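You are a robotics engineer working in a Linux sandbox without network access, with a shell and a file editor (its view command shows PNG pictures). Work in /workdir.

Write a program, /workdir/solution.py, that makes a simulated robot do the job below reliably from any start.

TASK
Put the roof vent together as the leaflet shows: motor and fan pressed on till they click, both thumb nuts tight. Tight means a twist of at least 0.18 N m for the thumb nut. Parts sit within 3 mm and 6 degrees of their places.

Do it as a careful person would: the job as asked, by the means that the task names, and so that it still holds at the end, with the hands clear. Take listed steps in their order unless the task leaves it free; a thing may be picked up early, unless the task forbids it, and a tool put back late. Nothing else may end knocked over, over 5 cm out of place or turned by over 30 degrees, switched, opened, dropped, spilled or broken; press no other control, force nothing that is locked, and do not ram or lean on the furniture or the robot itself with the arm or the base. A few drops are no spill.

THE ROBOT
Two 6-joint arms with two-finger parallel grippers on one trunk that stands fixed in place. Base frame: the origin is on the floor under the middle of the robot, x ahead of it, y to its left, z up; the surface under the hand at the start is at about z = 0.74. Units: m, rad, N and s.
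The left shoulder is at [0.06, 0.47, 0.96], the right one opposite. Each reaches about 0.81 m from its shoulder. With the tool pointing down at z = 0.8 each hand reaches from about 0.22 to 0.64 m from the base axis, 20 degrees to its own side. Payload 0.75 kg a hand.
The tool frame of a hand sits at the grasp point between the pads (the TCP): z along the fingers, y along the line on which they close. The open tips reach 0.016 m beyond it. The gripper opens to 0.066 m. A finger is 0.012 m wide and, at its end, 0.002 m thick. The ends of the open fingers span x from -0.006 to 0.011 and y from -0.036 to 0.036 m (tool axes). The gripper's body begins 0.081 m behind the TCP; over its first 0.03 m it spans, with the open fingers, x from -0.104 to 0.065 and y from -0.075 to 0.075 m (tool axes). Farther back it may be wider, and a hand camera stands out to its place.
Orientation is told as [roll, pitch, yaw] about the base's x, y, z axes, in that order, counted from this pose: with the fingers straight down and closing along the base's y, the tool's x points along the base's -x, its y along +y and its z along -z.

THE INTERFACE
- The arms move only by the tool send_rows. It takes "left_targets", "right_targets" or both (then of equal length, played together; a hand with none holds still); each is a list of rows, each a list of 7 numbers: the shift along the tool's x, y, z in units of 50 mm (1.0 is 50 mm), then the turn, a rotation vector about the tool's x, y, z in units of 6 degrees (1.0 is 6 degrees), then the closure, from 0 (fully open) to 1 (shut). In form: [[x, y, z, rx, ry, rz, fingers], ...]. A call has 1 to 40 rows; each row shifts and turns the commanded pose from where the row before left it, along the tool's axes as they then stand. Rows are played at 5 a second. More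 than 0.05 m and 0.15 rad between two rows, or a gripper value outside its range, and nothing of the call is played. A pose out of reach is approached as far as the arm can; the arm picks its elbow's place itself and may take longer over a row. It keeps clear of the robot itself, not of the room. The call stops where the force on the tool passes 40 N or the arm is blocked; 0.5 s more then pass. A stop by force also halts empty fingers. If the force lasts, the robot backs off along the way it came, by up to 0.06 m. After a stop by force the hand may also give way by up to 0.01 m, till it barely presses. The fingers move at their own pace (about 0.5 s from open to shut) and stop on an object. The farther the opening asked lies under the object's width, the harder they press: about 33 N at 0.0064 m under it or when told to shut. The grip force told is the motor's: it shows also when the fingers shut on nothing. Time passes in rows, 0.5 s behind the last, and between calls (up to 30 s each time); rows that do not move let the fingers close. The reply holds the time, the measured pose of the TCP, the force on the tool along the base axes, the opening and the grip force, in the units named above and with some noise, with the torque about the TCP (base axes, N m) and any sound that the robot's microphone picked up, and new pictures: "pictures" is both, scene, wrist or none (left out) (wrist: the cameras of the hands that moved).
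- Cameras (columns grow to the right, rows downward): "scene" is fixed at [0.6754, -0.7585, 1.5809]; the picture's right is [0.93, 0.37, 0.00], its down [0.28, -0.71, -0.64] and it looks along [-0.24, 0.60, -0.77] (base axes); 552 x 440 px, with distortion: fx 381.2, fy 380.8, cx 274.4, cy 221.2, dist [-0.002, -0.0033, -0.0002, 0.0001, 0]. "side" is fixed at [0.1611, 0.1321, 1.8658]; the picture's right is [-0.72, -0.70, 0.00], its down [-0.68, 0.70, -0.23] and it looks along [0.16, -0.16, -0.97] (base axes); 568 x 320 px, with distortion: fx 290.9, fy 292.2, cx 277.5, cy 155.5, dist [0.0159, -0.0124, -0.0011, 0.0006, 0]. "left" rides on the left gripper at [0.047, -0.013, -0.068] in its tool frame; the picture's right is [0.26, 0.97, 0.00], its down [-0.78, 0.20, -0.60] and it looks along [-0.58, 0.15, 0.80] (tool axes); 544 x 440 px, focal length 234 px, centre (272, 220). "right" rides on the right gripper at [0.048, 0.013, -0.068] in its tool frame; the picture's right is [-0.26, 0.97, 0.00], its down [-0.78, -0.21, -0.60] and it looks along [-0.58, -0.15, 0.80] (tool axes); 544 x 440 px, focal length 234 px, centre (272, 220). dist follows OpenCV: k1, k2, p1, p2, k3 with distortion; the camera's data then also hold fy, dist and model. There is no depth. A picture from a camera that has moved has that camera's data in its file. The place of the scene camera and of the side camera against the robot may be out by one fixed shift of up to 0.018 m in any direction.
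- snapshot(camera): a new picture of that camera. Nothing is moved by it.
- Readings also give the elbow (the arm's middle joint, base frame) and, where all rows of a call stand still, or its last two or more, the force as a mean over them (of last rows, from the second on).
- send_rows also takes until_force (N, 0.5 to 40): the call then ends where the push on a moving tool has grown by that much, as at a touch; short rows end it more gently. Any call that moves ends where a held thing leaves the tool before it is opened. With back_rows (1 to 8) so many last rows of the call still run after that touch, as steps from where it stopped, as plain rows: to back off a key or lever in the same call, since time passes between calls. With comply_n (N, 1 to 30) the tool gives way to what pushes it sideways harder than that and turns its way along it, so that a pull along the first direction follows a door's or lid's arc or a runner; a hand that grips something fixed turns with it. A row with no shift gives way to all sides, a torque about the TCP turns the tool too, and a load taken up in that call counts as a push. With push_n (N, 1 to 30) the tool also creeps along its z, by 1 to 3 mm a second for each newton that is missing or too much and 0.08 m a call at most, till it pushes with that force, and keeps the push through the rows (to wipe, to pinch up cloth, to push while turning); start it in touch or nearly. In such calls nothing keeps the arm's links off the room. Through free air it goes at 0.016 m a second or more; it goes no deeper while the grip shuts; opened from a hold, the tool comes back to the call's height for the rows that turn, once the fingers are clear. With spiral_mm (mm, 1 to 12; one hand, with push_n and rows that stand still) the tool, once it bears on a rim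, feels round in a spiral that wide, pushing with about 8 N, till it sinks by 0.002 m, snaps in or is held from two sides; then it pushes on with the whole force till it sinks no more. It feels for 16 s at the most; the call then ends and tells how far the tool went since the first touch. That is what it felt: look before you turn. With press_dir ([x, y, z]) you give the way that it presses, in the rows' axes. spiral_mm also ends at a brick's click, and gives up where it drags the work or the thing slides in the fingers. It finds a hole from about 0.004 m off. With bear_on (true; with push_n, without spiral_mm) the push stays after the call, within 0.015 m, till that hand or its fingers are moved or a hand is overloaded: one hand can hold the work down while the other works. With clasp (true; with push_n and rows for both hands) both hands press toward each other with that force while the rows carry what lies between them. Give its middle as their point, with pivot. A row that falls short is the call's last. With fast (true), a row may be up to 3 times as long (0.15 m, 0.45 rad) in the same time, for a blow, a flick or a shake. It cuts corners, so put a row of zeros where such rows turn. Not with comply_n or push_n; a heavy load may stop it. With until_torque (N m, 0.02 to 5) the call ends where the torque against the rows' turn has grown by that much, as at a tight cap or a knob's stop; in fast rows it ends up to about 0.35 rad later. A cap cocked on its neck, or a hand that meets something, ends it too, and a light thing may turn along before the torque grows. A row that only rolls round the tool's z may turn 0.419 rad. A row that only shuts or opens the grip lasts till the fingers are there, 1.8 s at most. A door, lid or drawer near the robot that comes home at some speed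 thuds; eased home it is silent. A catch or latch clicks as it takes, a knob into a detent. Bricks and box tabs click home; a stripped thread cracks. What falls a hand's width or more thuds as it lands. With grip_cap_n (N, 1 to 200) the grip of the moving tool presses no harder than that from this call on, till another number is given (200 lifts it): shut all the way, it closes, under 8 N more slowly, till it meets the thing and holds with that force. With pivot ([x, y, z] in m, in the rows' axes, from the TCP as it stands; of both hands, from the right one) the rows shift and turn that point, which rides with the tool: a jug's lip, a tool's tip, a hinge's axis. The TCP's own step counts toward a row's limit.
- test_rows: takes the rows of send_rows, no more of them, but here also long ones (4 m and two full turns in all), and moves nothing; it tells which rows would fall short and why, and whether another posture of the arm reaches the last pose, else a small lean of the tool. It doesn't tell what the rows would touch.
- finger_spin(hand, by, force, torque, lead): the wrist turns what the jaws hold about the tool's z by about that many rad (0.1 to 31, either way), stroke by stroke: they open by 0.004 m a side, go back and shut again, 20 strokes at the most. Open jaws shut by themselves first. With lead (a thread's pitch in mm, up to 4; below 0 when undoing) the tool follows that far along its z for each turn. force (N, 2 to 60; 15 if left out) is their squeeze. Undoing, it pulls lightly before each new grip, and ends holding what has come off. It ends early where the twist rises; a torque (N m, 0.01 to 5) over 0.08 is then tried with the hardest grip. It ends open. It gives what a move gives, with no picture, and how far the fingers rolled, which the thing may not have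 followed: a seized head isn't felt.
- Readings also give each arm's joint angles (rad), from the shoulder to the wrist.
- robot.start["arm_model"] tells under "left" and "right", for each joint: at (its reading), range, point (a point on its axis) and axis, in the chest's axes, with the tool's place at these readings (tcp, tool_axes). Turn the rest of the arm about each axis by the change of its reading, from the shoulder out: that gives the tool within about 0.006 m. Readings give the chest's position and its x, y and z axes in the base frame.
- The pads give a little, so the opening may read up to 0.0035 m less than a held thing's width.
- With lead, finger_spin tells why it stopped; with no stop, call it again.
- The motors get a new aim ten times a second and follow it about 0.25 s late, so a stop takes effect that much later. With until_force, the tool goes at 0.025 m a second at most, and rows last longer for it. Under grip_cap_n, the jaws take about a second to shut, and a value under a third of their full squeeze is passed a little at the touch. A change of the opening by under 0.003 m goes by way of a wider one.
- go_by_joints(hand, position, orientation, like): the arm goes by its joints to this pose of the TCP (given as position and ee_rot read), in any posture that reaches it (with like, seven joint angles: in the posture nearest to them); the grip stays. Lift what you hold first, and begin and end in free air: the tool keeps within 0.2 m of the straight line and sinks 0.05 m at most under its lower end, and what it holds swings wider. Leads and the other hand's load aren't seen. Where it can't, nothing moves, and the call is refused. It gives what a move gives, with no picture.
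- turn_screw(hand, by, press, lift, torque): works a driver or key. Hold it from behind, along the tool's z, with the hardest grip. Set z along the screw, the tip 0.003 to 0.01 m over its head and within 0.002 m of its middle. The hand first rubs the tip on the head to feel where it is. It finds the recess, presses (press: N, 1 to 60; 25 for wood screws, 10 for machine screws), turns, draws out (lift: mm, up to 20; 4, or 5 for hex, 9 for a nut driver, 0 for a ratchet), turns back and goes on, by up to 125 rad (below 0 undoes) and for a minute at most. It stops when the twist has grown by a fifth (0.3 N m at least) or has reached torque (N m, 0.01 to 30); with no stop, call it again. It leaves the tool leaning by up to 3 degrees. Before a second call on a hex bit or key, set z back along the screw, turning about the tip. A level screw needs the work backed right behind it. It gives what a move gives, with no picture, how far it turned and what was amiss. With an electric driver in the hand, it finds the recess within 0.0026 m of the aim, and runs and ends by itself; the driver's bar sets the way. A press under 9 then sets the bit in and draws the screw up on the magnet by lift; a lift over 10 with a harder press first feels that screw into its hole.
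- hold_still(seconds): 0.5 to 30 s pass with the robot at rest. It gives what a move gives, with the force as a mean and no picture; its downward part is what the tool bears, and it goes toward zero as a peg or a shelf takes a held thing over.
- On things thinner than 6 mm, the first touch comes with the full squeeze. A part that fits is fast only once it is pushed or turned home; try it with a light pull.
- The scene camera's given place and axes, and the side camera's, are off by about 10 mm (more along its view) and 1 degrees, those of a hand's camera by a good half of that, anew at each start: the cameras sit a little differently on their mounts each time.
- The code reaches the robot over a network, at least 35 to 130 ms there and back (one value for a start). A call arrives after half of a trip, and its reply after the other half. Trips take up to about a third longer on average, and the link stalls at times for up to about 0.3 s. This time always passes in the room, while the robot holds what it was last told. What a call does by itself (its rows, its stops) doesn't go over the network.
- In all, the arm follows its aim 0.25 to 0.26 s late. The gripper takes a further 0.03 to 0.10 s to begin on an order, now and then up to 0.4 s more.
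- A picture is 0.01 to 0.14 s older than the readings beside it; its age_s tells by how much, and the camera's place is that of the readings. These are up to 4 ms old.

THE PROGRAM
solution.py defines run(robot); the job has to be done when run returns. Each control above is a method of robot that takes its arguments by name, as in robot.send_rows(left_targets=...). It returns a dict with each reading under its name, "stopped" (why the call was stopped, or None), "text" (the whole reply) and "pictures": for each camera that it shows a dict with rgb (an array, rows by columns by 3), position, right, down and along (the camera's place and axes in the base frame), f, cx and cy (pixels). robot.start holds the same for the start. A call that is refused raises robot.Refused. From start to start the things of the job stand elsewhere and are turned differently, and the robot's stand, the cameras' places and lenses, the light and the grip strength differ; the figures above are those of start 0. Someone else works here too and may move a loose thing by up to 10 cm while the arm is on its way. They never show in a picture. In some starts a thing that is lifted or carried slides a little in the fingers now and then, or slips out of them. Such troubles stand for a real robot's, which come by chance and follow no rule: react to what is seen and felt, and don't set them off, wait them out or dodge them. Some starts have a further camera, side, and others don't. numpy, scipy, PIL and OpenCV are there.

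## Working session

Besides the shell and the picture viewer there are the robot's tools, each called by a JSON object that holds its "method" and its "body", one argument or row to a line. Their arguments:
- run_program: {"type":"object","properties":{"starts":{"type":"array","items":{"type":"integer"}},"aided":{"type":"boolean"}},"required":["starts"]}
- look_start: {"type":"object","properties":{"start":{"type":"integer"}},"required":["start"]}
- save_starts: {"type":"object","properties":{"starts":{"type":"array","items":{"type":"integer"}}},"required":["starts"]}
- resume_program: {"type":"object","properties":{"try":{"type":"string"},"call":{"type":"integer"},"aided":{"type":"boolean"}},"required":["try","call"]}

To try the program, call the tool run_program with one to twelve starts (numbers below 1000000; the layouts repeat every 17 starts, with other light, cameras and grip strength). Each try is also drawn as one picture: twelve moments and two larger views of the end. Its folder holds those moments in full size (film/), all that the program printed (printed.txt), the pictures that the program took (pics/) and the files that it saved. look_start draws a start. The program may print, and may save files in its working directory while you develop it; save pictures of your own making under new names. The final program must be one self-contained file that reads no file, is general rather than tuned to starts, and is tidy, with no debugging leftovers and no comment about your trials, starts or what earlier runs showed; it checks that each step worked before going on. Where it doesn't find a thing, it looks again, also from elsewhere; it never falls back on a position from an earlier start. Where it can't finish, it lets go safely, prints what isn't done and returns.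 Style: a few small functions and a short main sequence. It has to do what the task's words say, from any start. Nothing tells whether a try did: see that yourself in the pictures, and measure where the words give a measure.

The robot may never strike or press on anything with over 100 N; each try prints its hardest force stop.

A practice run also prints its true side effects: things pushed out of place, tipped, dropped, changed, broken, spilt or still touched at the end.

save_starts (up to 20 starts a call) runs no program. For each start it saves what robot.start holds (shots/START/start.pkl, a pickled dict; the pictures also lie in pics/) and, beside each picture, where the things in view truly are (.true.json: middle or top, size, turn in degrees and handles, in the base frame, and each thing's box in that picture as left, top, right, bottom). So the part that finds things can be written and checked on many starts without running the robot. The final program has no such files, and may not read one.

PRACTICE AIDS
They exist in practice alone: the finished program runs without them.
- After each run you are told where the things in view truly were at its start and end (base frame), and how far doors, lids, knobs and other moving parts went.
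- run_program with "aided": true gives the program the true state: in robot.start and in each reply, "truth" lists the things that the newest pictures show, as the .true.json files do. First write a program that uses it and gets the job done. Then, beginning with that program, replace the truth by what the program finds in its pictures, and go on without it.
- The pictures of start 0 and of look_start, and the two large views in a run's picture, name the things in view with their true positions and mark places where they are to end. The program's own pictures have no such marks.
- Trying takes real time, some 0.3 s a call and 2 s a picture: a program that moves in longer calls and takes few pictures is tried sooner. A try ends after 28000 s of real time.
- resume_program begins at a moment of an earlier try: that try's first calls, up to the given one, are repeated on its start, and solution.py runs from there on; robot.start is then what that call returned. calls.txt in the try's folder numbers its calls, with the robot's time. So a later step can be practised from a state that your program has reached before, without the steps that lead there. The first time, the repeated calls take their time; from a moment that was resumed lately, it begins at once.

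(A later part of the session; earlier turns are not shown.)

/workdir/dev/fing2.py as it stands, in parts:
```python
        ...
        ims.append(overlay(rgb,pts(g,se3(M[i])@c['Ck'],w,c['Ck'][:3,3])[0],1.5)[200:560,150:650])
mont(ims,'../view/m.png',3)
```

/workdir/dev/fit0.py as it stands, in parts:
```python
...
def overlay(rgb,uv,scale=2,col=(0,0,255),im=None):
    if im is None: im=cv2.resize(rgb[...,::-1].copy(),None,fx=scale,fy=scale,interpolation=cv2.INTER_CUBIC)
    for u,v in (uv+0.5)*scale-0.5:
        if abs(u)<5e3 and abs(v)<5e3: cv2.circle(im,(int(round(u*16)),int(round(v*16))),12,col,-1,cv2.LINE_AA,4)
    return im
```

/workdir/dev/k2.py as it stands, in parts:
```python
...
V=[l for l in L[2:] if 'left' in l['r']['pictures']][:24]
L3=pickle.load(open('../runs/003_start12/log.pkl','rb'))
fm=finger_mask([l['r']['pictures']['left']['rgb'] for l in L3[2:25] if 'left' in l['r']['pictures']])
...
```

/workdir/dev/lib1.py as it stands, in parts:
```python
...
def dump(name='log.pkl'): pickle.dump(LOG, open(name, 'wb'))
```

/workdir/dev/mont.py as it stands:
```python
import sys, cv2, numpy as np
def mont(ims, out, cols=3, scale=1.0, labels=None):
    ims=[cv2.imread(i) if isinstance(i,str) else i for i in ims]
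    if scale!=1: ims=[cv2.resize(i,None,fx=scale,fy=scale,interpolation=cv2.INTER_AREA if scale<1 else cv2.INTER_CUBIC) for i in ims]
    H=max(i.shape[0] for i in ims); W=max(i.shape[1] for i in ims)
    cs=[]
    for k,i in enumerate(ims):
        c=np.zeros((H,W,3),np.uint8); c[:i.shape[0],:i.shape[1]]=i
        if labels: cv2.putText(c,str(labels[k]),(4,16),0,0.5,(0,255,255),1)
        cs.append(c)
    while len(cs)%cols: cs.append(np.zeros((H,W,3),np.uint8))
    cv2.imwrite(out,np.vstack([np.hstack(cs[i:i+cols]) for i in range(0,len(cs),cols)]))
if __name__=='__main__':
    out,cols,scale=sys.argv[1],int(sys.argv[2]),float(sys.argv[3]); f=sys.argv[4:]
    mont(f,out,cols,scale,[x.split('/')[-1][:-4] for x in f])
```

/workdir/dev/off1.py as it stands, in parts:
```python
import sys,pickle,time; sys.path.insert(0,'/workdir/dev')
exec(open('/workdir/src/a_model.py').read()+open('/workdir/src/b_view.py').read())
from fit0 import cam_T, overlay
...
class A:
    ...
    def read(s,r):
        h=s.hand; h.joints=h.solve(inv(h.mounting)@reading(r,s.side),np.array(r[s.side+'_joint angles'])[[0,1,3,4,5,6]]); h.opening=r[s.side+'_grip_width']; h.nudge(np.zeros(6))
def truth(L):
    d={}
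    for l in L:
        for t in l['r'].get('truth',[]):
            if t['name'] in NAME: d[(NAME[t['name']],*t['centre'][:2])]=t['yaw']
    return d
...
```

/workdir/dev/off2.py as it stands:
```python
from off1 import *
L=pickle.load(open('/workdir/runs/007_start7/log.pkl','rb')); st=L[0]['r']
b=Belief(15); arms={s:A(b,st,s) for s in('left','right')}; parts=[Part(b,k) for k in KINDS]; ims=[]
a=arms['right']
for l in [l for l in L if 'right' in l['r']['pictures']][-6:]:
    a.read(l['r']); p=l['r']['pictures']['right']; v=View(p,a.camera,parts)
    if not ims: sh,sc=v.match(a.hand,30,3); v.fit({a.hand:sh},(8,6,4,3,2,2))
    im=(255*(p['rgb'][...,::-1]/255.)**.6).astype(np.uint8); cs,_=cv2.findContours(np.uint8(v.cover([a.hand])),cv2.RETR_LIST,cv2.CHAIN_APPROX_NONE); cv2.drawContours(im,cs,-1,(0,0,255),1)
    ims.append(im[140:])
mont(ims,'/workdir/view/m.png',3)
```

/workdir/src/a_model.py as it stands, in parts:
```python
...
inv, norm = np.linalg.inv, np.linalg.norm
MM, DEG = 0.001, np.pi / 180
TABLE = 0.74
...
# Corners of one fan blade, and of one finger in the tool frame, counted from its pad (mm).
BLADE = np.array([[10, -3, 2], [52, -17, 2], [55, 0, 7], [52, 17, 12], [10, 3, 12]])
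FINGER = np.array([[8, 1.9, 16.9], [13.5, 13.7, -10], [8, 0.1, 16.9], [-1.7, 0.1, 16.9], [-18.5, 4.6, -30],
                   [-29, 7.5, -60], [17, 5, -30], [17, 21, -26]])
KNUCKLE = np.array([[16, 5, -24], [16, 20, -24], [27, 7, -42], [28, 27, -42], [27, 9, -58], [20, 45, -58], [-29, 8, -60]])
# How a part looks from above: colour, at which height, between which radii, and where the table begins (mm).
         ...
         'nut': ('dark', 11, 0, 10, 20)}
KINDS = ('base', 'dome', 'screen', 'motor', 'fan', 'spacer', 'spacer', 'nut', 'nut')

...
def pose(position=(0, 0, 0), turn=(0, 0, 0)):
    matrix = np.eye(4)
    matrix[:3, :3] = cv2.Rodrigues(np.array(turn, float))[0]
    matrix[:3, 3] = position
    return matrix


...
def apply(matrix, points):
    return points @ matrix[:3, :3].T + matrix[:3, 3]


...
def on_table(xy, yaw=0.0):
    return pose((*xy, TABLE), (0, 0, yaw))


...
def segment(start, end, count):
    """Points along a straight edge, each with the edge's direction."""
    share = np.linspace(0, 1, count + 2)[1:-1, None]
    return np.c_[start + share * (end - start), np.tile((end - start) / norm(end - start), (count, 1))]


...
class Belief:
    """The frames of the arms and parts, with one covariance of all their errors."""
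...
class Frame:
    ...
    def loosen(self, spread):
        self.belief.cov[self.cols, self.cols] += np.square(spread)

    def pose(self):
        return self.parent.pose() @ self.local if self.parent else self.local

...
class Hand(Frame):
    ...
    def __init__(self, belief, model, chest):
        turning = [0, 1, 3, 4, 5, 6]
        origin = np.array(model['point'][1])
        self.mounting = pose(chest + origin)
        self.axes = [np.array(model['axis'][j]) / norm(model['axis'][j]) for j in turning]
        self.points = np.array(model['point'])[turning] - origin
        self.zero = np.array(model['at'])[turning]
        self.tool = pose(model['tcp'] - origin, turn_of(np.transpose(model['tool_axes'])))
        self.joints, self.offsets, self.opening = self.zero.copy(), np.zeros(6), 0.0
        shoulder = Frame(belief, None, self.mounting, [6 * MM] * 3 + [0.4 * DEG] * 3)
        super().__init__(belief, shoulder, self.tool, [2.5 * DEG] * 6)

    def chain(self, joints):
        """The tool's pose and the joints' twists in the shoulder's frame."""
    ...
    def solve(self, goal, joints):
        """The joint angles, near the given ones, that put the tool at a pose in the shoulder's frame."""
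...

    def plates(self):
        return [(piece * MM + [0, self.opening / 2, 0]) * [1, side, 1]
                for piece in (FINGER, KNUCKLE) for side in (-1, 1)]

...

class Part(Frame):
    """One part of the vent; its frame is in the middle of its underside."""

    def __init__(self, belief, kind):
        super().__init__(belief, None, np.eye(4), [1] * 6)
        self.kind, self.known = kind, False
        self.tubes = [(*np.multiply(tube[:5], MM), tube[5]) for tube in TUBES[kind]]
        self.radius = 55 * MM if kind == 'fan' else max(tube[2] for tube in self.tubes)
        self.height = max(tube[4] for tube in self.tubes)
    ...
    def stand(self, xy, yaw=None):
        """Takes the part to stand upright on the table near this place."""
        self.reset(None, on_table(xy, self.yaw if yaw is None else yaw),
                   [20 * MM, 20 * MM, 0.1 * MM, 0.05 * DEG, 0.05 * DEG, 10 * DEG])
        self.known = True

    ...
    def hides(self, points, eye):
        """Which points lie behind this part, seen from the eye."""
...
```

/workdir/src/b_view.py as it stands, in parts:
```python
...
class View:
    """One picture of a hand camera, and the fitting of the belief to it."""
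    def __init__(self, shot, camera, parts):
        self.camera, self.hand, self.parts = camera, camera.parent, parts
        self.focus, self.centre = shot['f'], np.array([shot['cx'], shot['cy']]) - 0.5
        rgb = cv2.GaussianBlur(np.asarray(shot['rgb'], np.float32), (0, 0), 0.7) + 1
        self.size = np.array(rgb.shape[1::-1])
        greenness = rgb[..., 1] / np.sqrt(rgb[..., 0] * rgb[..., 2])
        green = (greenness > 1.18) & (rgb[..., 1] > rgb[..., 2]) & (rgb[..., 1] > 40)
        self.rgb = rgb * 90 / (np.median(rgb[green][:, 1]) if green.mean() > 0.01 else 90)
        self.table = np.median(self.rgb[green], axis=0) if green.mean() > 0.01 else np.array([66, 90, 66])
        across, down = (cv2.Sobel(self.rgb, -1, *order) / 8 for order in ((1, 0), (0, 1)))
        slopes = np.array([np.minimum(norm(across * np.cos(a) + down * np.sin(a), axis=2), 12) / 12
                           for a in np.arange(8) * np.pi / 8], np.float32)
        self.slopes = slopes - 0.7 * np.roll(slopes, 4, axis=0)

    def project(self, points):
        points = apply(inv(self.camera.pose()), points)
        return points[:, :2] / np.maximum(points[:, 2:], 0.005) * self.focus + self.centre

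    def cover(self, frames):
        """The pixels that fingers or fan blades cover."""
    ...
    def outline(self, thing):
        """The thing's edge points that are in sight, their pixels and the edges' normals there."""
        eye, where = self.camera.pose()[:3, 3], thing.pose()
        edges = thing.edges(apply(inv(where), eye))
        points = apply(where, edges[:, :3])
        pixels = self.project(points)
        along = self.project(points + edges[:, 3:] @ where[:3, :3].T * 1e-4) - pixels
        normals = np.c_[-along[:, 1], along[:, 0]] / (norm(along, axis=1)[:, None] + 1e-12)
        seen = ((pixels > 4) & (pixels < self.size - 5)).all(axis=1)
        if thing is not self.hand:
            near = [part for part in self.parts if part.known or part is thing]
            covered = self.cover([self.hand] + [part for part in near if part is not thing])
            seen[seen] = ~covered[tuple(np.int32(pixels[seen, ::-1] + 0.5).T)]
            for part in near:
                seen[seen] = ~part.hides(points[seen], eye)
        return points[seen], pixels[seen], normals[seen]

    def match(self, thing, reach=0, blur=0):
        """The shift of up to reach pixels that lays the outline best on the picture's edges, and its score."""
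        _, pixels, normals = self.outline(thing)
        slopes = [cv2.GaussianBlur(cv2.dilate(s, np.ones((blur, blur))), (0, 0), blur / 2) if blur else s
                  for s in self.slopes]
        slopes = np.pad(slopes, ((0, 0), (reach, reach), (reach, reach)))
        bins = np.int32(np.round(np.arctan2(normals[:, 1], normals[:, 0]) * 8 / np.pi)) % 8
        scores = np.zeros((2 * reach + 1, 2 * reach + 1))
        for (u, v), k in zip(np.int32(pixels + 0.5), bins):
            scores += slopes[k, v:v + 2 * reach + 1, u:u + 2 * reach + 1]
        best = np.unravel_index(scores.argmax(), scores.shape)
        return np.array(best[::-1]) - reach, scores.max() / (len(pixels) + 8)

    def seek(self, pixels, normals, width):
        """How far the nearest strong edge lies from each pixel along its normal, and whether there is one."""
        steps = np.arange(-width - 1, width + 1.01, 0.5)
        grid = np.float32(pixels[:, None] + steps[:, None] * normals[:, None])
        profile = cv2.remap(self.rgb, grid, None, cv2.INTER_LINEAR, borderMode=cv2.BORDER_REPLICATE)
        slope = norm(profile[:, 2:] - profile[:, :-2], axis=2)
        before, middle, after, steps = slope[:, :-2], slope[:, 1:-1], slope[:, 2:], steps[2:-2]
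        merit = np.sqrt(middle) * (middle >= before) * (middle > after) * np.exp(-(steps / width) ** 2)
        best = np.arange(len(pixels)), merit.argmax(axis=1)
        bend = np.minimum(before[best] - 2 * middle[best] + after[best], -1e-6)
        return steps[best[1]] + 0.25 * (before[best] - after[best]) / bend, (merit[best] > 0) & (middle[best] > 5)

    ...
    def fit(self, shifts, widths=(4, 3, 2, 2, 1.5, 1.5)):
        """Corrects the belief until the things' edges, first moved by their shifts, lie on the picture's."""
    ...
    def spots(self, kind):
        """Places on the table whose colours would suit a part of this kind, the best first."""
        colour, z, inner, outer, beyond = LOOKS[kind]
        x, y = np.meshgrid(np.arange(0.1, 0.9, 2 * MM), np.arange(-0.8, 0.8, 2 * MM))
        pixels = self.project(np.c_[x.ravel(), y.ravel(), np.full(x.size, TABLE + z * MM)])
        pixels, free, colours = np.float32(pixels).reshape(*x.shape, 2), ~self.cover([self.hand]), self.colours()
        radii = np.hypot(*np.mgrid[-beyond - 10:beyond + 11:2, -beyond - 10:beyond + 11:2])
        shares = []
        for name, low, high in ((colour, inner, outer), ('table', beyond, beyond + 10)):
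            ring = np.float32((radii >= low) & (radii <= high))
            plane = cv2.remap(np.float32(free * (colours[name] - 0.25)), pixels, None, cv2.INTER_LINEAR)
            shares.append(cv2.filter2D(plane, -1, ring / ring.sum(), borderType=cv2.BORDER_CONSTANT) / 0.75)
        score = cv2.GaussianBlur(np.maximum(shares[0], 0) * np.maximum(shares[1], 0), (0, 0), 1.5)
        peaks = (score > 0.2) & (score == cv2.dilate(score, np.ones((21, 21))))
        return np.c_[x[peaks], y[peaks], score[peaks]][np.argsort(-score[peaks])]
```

View /workdir/view/m.png

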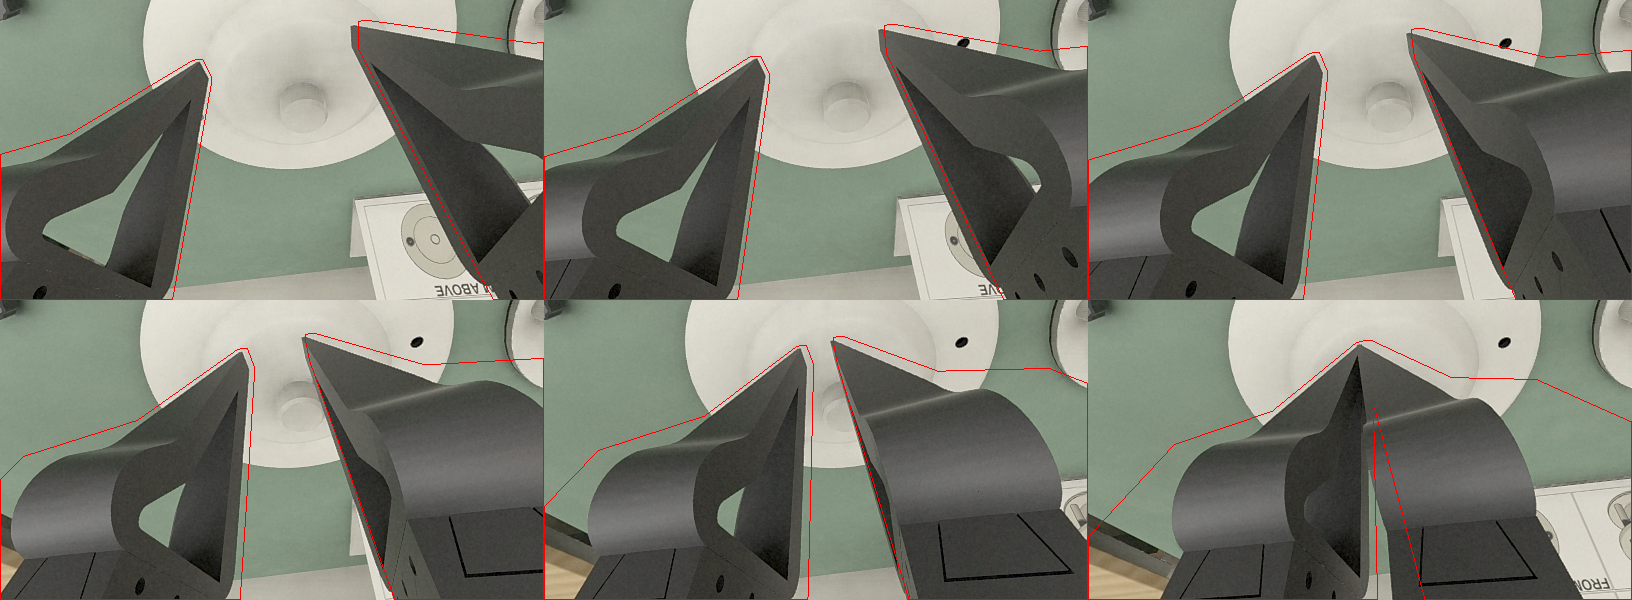

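```bash
cd /workdir/src && python3 - <<'EOF'
s=open('a_model.py').read()
s=s.replace("KNUCKLE = np.array([[16, 5, -24], [16, 20, -24], [27, 7, -42], [28, 27, -42], [27, 9, -58], [20, 45, -58], [-29, 8, -60]])",
"KNUCKLE = np.array([[16, 5, -24], [16, 19, -24], [25, 7, -42], [25, 22, -42], [25, 8, -55], [19, 27, -55], [-29, 8, -60]])")
a=s.index("    def plates(self):\n        return [(piece"); b=s.index("class Part(Frame)")
s=s[:a].rstrip()+'''


class Finger:
    """One finger of a hand, as its camera sees it."""

    def __init__(self, hand, side):
        self.hand, self.side, self.pose, self.motion = hand, side, hand.pose, hand.motion

    def plates(self):
        return [(piece * MM + [0, self.hand.opening / 2, 0]) * [1, self.side, 1] for piece in (FINGER, KNUCKLE)]

    def edges(self, eye):
        corners = self.plates()[0]
        return np.vstack([segment(corners[a], corners[b], count) for a, b, count in ((0, 1, 14), (2, 3, 6), (3, 4, 20))])


'''+s[b:]
s=s.replace("""        super().__init__(belief, shoulder, self.tool, [2.5 * DEG] * 6)
""","""        super().__init__(belief, shoulder, self.tool, [2.5 * DEG] * 6)
        self.fingers = [Finger(self, side) for side in (-1, 1)]
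""")
open('a_model.py','w').write(s)
s=open('b_view.py').read()
s=s.replace("self.camera, self.hand, self.parts = camera, camera.parent, parts","self.camera, self.fingers, self.parts = camera, camera.parent.fingers, parts")
s=s.replace("if thing is not self.hand:","if thing in self.parts:").replace("self.cover([self.hand] +","self.cover(self.fingers +").replace("self.cover([self.hand])","self.cover(self.fingers)")
s=s.replace("""        self.slopes = slopes - 0.7 * np.roll(slopes, 4, axis=0)
""","""        self.sharp = slopes - 0.7 * np.roll(slopes, 4, axis=0)
        self.soft = np.array([cv2.GaussianBlur(cv2.dilate(s, np.ones((3, 3))), (0, 0), 1.2) for s in self.sharp])
""")
a=s.index("    def match("); b=s.index("    def seek(")
s=s[:a]+'''    def match(self, thing, reach=0):
        """The shift of up to reach pixels that lays the outline best on the picture's edges, and its score."""
        _, pixels, normals = self.outline(thing)
        slopes = np.pad(self.soft, ((0, 0), (reach, reach), (reach, reach))) if reach else self.sharp
        bins = np.int32(np.round(np.arctan2(normals[:, 1], normals[:, 0]) * 8 / np.pi)) % 8
        scores = np.zeros((2 * reach + 1, 2 * reach + 1))
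        for (u, v), k in zip(np.int32(pixels + 0.5), bins):
            scores += slopes[k, v:v + 2 * reach + 1, u:u + 2 * reach + 1]
        best = np.unravel_index(scores.argmax(), scores.shape)
        return np.array(best[::-1]) - reach, scores.max() / (len(pixels) + 8)

'''+s[b:]
open('b_view.py','w').write(s)
EOF
cd ../dev && sed -i 's/v.cover(\[a.hand\])/v.cover(a.hand.fingers)/g; s/sh,sc=v.match(a.hand,30,3); v.fit({a.hand:sh},(8,6,4,3,2,2))/v.fit({f:v.match(f,45)[0] for f in a.hand.fingers},(6,4,3,2,2))/' off1.py off2.py && python3 off2.py && cat > fanfit.py <<'EOF'
from off1 import *
import off1
from scipy.optimize import least_squares
G,T,things=pickle.load(open('ba2.pkl','rb'))
L=pickle.load(open('../runs/003_start12/log.pkl','rb')); st=L[0]['r']
V=[(l['side'],l['r']['pictures'][l['side']],l['r']) for l in L[2:] if l['side'] in l['r']['pictures']]
tr=[t for t in things if t['name']=='fan'][0]
b=Belief(15); a=A(b,st,'left'); fan=Part(b,'fan'); fan.stand(tr['centre'][:2],0); vs=[]
for i in (14,15,16,17):
    a.read(V[i][2]); v=View(V[i][1],a.camera,[fan]); vs.append((i,v))
def setv(i): a.read(V[i][2]); a.camera.local=inv(a.hand.pose())@inv(T[i])
setv(15); v=vs[1][1]; sc=[]
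for y in range(0,72,2): fan.stand(tr['centre'][:2],y*DEG); sc.append(v.match(fan,1)[1])
yaw=2*np.argmax(sc)*DEG; print(np.round(sc,2),yaw/DEG,tr['yaw']%72)
g=np.r_[BLADE.ravel().astype(float),0,0]; g0=g.copy()
def setg(g): off1.BLADE=g[:15].reshape(5,3); fan.stand(np.array(tr['centre'][:2])+g[15:]*MM,yaw)
def pts(i,v):
    setv(i); e=fan.edges(apply(inv(fan.pose()),a.camera.pose()[:3,3])); P=apply(fan.pose(),e[:,:3]); uv=v.project(P); al=v.project(P+e[:,3:]@fan.pose()[:3,:3].T*1e-4)-uv
    return uv,np.c_[-al[:,1],al[:,0]]/norm(al,axis=1)[:,None],~fan.hides(P,a.camera.pose()[:3,3])&(uv>4).all(1)
for w in (10,8,6,4,3,2,2,2):
    setg(g); obs=[]
    for i,v in vs:
        uv,n,ok=pts(i,v); gap,f=v.seek(uv,n,w); obs.append((uv+n*gap[:,None],n,ok&f))
    def res(x):
        setg(x); return np.concatenate([((pts(i,v)[0]-q)*n).sum(1)[ok]/max(.4,w/5) for (i,v),(q,n,ok) in zip(vs,obs)]+[(x-g0)/4])
    s=least_squares(res,g,loss='cauchy',max_nfev=6); g=s.x
print(g[:15].reshape(5,3).round(1).tolist(),g[15:],np.median(abs(s.fun))*.4); setg(g)
m=cv2.imread('../view/m.png'); ims=[]
for i,v in vs[:3]:
    uv,n,ok=pts(i,v); c=np.int32(uv.mean(0)*2); ims.append(overlay(V[i][1]['rgb'],uv[ok],2)[max(0,c[1]-230):c[1]+200,c[0]-260:c[0]+260])
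mont(ims,'../view/m2.png',3); m2=cv2.imread('../view/m2.png'); mont([cv2.resize(m,None,fx=.8,fy=.8),m2],'../view/m.png',1)
EOF
python3 fanfit.py
```

```text
[0.31 0.3  0.3  0.31 0.33 0.36 0.37 0.37 0.37 0.36 0.35 0.31 0.3  0.27 0.27 0.25 0.26 0.26 0.27 0.28 0.3  0.32 0.36 0.41 0.5  0.59 0.63 0.57 0.51 0.46 0.43 0.4  0.37
 0.35 0.32 0.32] 52.0 51.0
[[9.7, -4.0, 0.4], [49.8, -18.1, 0.8], [53.8, -1.5, 6.9], [50.7, 16.3, 11.5], [9.8, 3.8, 9.5]] [1.035 0.804] 0.3254575516339327
```

View /workdir/view/m.png

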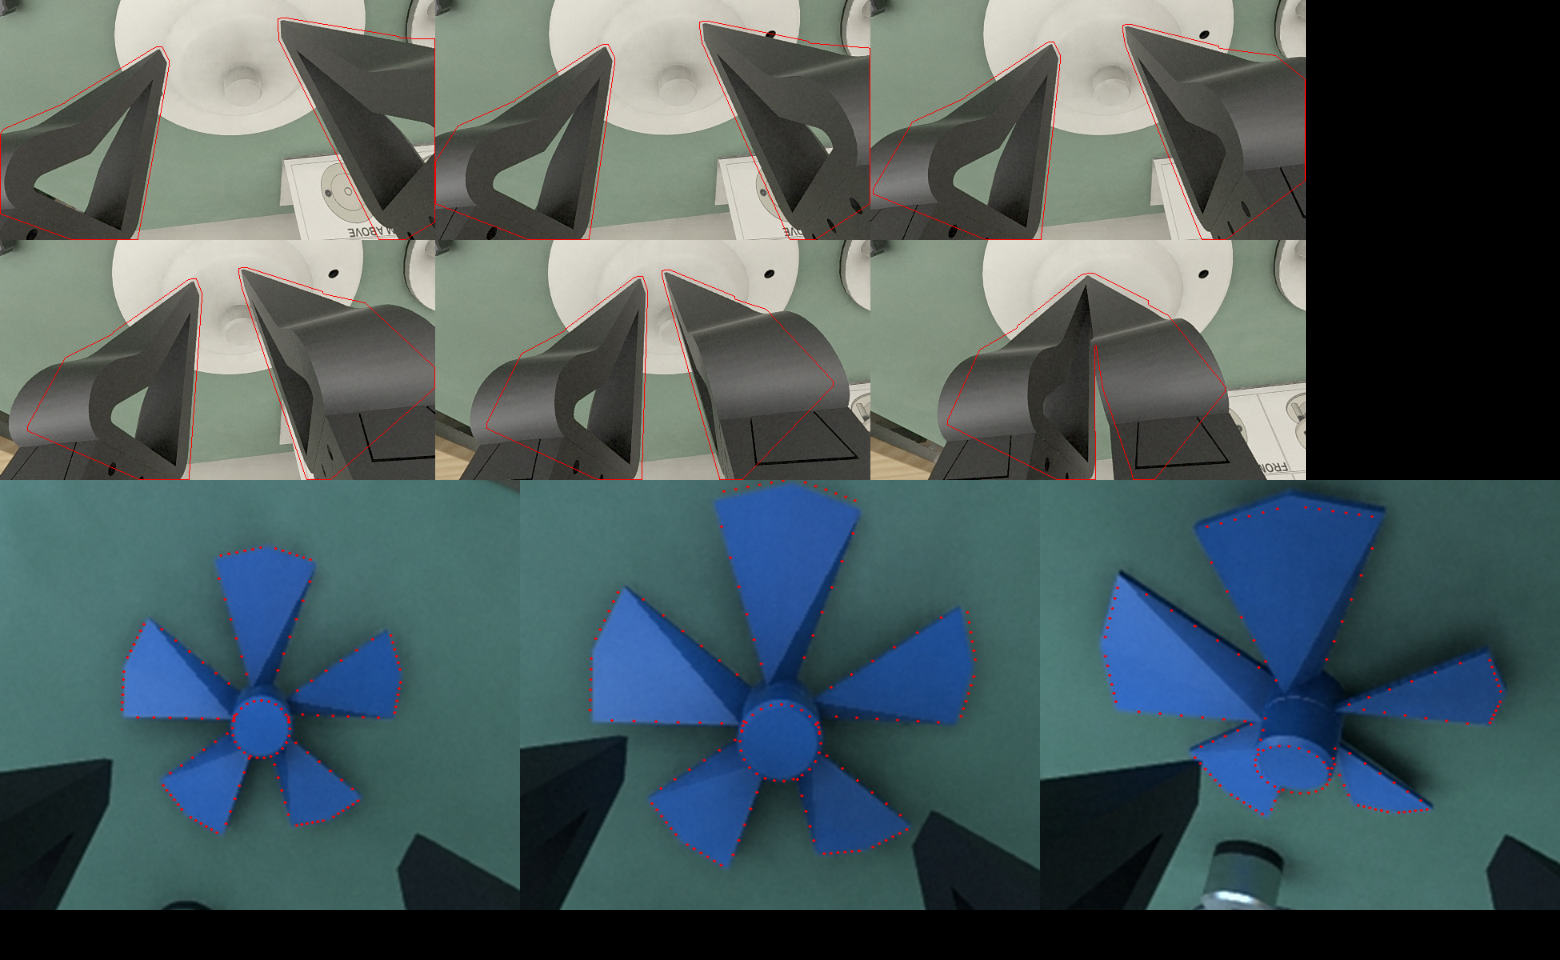

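```bash
cd /workdir/src && python3 - <<'EOF'
s=open('a_model.py').read()
s=s.replace("[25, 22, -42], [25, 8, -55], [19, 27, -55], [-29, 8, -60]])","[26, 25, -42], [25, 8, -55], [21, 35, -58], [-29, 8, -60]])")
s=s.replace("BLADE = np.array([[10, -3, 2], [52, -17, 2], [55, 0, 7], [52, 17, 12], [10, 3, 12]])","BLADE = np.array([[9.7, -3.9, 0.5], [50.3, -17.2, 1], [53.8, 0, 6.5], [50.3, 17.2, 11.5], [9.7, 3.9, 10]])")
s=s.replace("KINDS = (","""# The turn after which a part that is not round looks the same again.
PERIOD = {'base': 180 * DEG, 'dome': 180 * DEG, 'fan': 72 * DEG}
KINDS = (""")
open('a_model.py','w').write(s)
s=open('b_view.py').read()
s+='''
    def probe(self, part, xy):
        """How well the part would explain the picture if it stood near this place: score, place and yaw."""
        kept, results = (part.parent, part.local), []
        part.parent = None
        for yaw in np.arange(0, PERIOD.get(part.kind, DEG), 4 * DEG):
            part.local = on_table(xy, yaw)
            shift, score = self.match(part, 7)
            results.append((score, shift, yaw))
        score, shift, yaw = max(results, key=lambda result: result[0])
        part.parent, part.local = kept
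        middle = np.array([*xy, TABLE + part.height / 2])
        pixels = self.project(middle + np.eye(3, k=-1) * MM)
        return score, xy + np.linalg.solve((pixels[1:] - pixels[0]).T, shift) * MM, yaw
'''
open('b_view.py','w').write(s)
EOF
cd ../dev && cat > off3.py <<'EOF'
from off1 import *
rows=[]
for S in sys.argv[1:]:
    L=pickle.load(open(f'/workdir/runs/008_start{S}/log.pkl','rb')); st=L[0]['r']; tr=truth(L)
    b=Belief(15); arms={s:A(b,st,s) for s in('left','right')}; parts=[Part(b,k) for k in KINDS]; ims=[]; base=parts[0]; n=0; t0=time.time(); out=[]
    for l in L[1:]:
        s=l['side']; p=l['r']['pictures'].get(s)
        if p is None: continue
        a=arms[s]; a.read(l['r']); v=View(p,a.camera,parts); a.hand.loosen([4e-4]*6)
        if n%9<2: v.fit({f:v.match(f,45 if n%9==0 else 3)[0] for f in a.hand.fingers},(6,4,3,2,2))
        if not base.known:
            sc,xy,yaw=max([v.probe(base,x[:2]) for x in v.spots('base')[:2]],key=lambda r:r[0]); base.stand(xy,yaw); out.append('first %.2f'%sc)
        if len(v.outline(base)[0])>100:
            sh,sc=v.match(base,60 if n%9<3 else 20); v.fit({base:sh},(6,4,3,2,2,1.5,1.5)); out.append('%d:%d/%.2f/%.2f'%(n,norm(sh),sc,v.match(base)[1]))
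            ims.append(overlay(p['rgb'],v.outline(base)[1],1)[:300])
        if n%9>=2:
          for part in [parts[i] for i in (1,2,3,4,5,7)]:
            for x in v.spots(part.kind)[:6]:
                if norm(x[:2]-base.xy)<.1: continue
                sc,xy,yaw=v.probe(part,x[:2]); d,k=min((norm(xy-np.array(k[1:])),k) for k in tr)
                rows.append((S,n,part.kind,k[0] if d<.03 else '-',sc,x[2],d,*xy,norm(np.r_[xy,TABLE]-a.camera.pose()[:3,3])))
        n+=1
    print(S,' '.join(out),base.xy,round(base.yaw/DEG),[(k,y) for k,y in tr.items() if k[0]=='base'],round(time.time()-t0))
    print('   ',np.degrees(arms['left'].hand.offsets).round(1),np.degrees(arms['right'].hand.offsets).round(1))
pickle.dump(rows,open('rows%s.pkl'%sys.argv[1],'wb'))
EOF
export OMP_NUM_THREADS=1; python3 off3.py 0 2 3 5 > /tmp/o1 & OMP_NUM_THREADS=1 python3 off3.py 6 8 11 14 > /tmp/o2; wait; cat /tmp/o1 /tmp/o2
cat > rowsum.py <<'EOF'
import pickle,numpy as np,collections
R=pickle.load(open('rows0.pkl','rb'))+pickle.load(open('rows6.pkl','rb')); D=collections.defaultdict(list)
for r in R: D[r[2],r[3]].append(r)
for k,v in sorted(D.items()): print(k,len(v),'edge',np.percentile([r[4] for r in v],[0,25,50,75,100]).round(2),'col',np.percentile([r[5] for r in v],[0,50,100]).round(2),'err',np.percentile([r[6]*1e3 for r in v],[50,100]).round(0) if k[0]==k[1] else '')
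EOF
python3 rowsum.py
```

```text
0 first 0.78 0:0/0.76/0.62 1:1/0.83/0.65 2:1/0.84/0.64 3:2/0.84/0.63 4:1/0.84/0.63 5:0/0.85/0.63 7:1/0.78/0.57 9:7/0.79/0.61 10:2/0.84/0.68 11:0/0.82/0.64 12:1/0.83/0.61 13:1/0.82/0.64 14:0/0.84/0.68 [0.504 0.002] 80 [(('base', 0.505, 0.007), -100.0)] 10
    [-0.8  0.   0.   4.2 -1.2 -0.7] [-0.4  0.2  0.1  0.3  0.7 -1.6]
2 first 0.80 0:0/0.79/0.59 1:1/0.85/0.65 2:1/0.86/0.68 3:0/0.84/0.59 4:0/0.84/0.61 5:1/0.85/0.66 7:1/0.82/0.60 9:6/0.82/0.59 10:2/0.84/0.63 11:0/0.82/0.57 12:0/0.82/0.54 13:0/0.82/0.59 14:1/0.84/0.64 [0.475 0.089] 84 [(('base', 0.474, 0.087), 84.0)] 8
    [ 1.   0.3  0.2 -3.2 -1.  -0.6] [-0.6  0.1 -0.7  2.1  0.6 -0.7]
3 first 0.80 0:0/0.80/0.60 1:6/0.82/0.65 2:1/0.82/0.60 3:1/0.82/0.59 4:1/0.82/0.61 5:1/0.83/0.60 9:8/0.73/0.58 10:3/0.74/0.58 11:1/0.80/0.62 12:3/0.82/0.59 13:0/0.79/0.58 [ 0.46 -0.05] 93 [(('base', 0.452, -0.05), -89.0)] 9
    [-1.9  0.4 -0.2  0.9  1.9 -3.2] [-0.4  0.1  0.5 -2.1 -1.1 -1. ]
5 first 0.81 0:0/0.81/0.60 1:2/0.81/0.64 2:0/0.84/0.62 3:0/0.82/0.57 4:0/0.81/0.57 5:1/0.85/0.62 9:10/0.81/0.62 10:2/0.82/0.67 11:0/0.85/0.67 12:0/0.82/0.61 13:1/0.84/0.68 14:1/0.84/0.66 [ 0.52  -0.017] 15 [(('base', 0.519, -0.019), -165.0)] 9
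    [ 1.   0.2 -0.2 -4.6  1.1  0.1] [ 1.9  0.4 -0.2 -5.3 -1.   4.8]
6 first 0.83 0:0/0.79/0.62 1:2/0.83/0.63 2:0/0.86/0.69 3:0/0.83/0.60 4:1/0.85/0.62 5:0/0.86/0.66 7:1/0.83/0.60 9:1/0.81/0.59 10:2/0.83/0.63 11:0/0.84/0.60 12:1/0.84/0.60 13:0/0.84/0.62 14:0/0.84/0.63 [0.478 0.098] 90 [(('base', 0.475, 0.1), -90.0)] 9
    [ 0.5 -0.1  0.2 -1.2 -1.6  1. ] [ 0.4  0.3 -0.1 -2.3 -0.3 -3. ]
8 first 0.82 0:0/0.82/0.59 1:1/0.84/0.62 2:0/0.84/0.61 3:0/0.83/0.59 4:1/0.83/0.60 5:1/0.84/0.59 9:11/0.72/0.52 10:4/0.72/0.50 11:1/0.80/0.56 12:5/0.80/0.51 13:1/0.78/0.49 14:0/0.81/0.55 [ 0.566 -0.024] 176 [(('base', 0.549, -0.025), 174.0)] 10
    [-2.2 -0.2  0.1  0.  -0.7 -1.4] [-1.9  0.5 -1.2 -0.9  0.4 -6.9]
11 first 0.82 0:0/0.82/0.62 1:3/0.80/0.64 2:0/0.84/0.66 3:1/0.81/0.58 4:1/0.82/0.61 5:0/0.84/0.63 7:1/0.84/0.63 9:19/0.78/0.57 10:2/0.83/0.63 11:1/0.84/0.62 12:0/0.84/0.59 14:1/0.85/0.64 [0.569 0.067] 11 [(('base', 0.575, 0.073), 12.0)] 9
    [ 0.9  0.7  0.4 -1.8 -0.1  4.7] [-0.1  0.4  0.5 -2.2  3.  -2.1]
14 first 0.84 0:0/0.84/0.62 1:3/0.81/0.61 2:0/0.83/0.61 3:1/0.84/0.56 4:0/0.84/0.59 5:1/0.82/0.58 9:5/0.81/0.59 10:2/0.85/0.67 11:0/0.84/0.62 12:1/0.84/0.59 13:1/0.84/0.64 14:0/0.85/0.67 [0.473 0.047] 87 [(('base', 0.474, 0.048), -93.0)] 8
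    [ 0.7  0.2  0.5 -1.6 -0.7  2.5] [-0.9  0.   0.5  1.9  0.7 -2. ]
('dome', '-') 67 edge [0.29 0.39 0.44 0.48 0.57] col [0.2  0.26 0.4 ] err 
('dome', 'dome') 47 edge [0.22 0.64 0.77 0.81 0.84] col [0.22 0.57 1.  ] err [ 6. 28.]
('fan', '-') 3 edge [0.32 0.35 0.39 0.4  0.41] col [0.25 0.57 0.59] err 
('fan', 'fan') 30 edge [0.21 0.33 0.46 0.76 0.81] col [0.23 0.47 0.94] err [ 7. 29.]
('motor', '-') 395 edge [0.15 0.22 0.3  0.39 0.69] col [0.2  0.34 0.7 ] err 
('motor', 'motor') 21 edge [0.66 0.73 0.76 0.8  0.82] col [0.47 0.76 0.96] err [ 4. 25.]
('motor', 'nut') 3 edge [0.41 0.43 0.46 0.49 0.51] col [0.25 0.34 0.39] err 
('motor', 'screen') 7 edge [0.37 0.44 0.45 0.5  0.54] col [0.4  0.42 0.52] err 
('nut', '-') 410 edge [0.09 0.25 0.34 0.43 0.69] col [0.2  0.26 0.92] err 
('nut', 'motor') 10 edge [0.47 0.5  0.56 0.58 0.61] col [0.49 0.85 0.94] err 
('nut', 'nut') 60 edge [0.59 0.72 0.74 0.75 0.77] col [0.28 0.85 0.95] err [ 5. 16.]
('nut', 'screen') 20 edge [0.28 0.34 0.42 0.54 0.66] col [0.25 0.26 0.33] err 
('nut', 'spacer') 50 edge [0.28 0.4  0.45 0.51 0.63] col [0.34 0.66 0.78] err 
('screen', '-') 54 edge [0.15 0.25 0.51 0.56 0.63] col [0.2  0.26 0.49] err 
('screen', 'screen') 51 edge [0.52 0.75 0.8  0.82 0.87] col [0.2  0.78 0.98] err [ 5. 25.]
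('spacer', '-') 387 edge [0.08 0.2  0.28 0.4  0.69] col [0.21 0.35 0.99] err 
('spacer', 'motor') 11 edge [0.38 0.41 0.44 0.48 0.51] col [0.55 0.82 1.  ] err 
('spacer', 'nut') 51 edge [0.29 0.36 0.42 0.49 0.55] col [0.26 0.95 0.99] err 
('spacer', 'screen') 32 edge [0.26 0.34 0.4  0.47 0.62] col [0.37 0.39 0.45] err 
('spacer', 'spacer') 55 edge [0.47 0.72 0.75 0.78 0.8 ] col [0.3  0.8  0.92] err [ 4. 23.]
```

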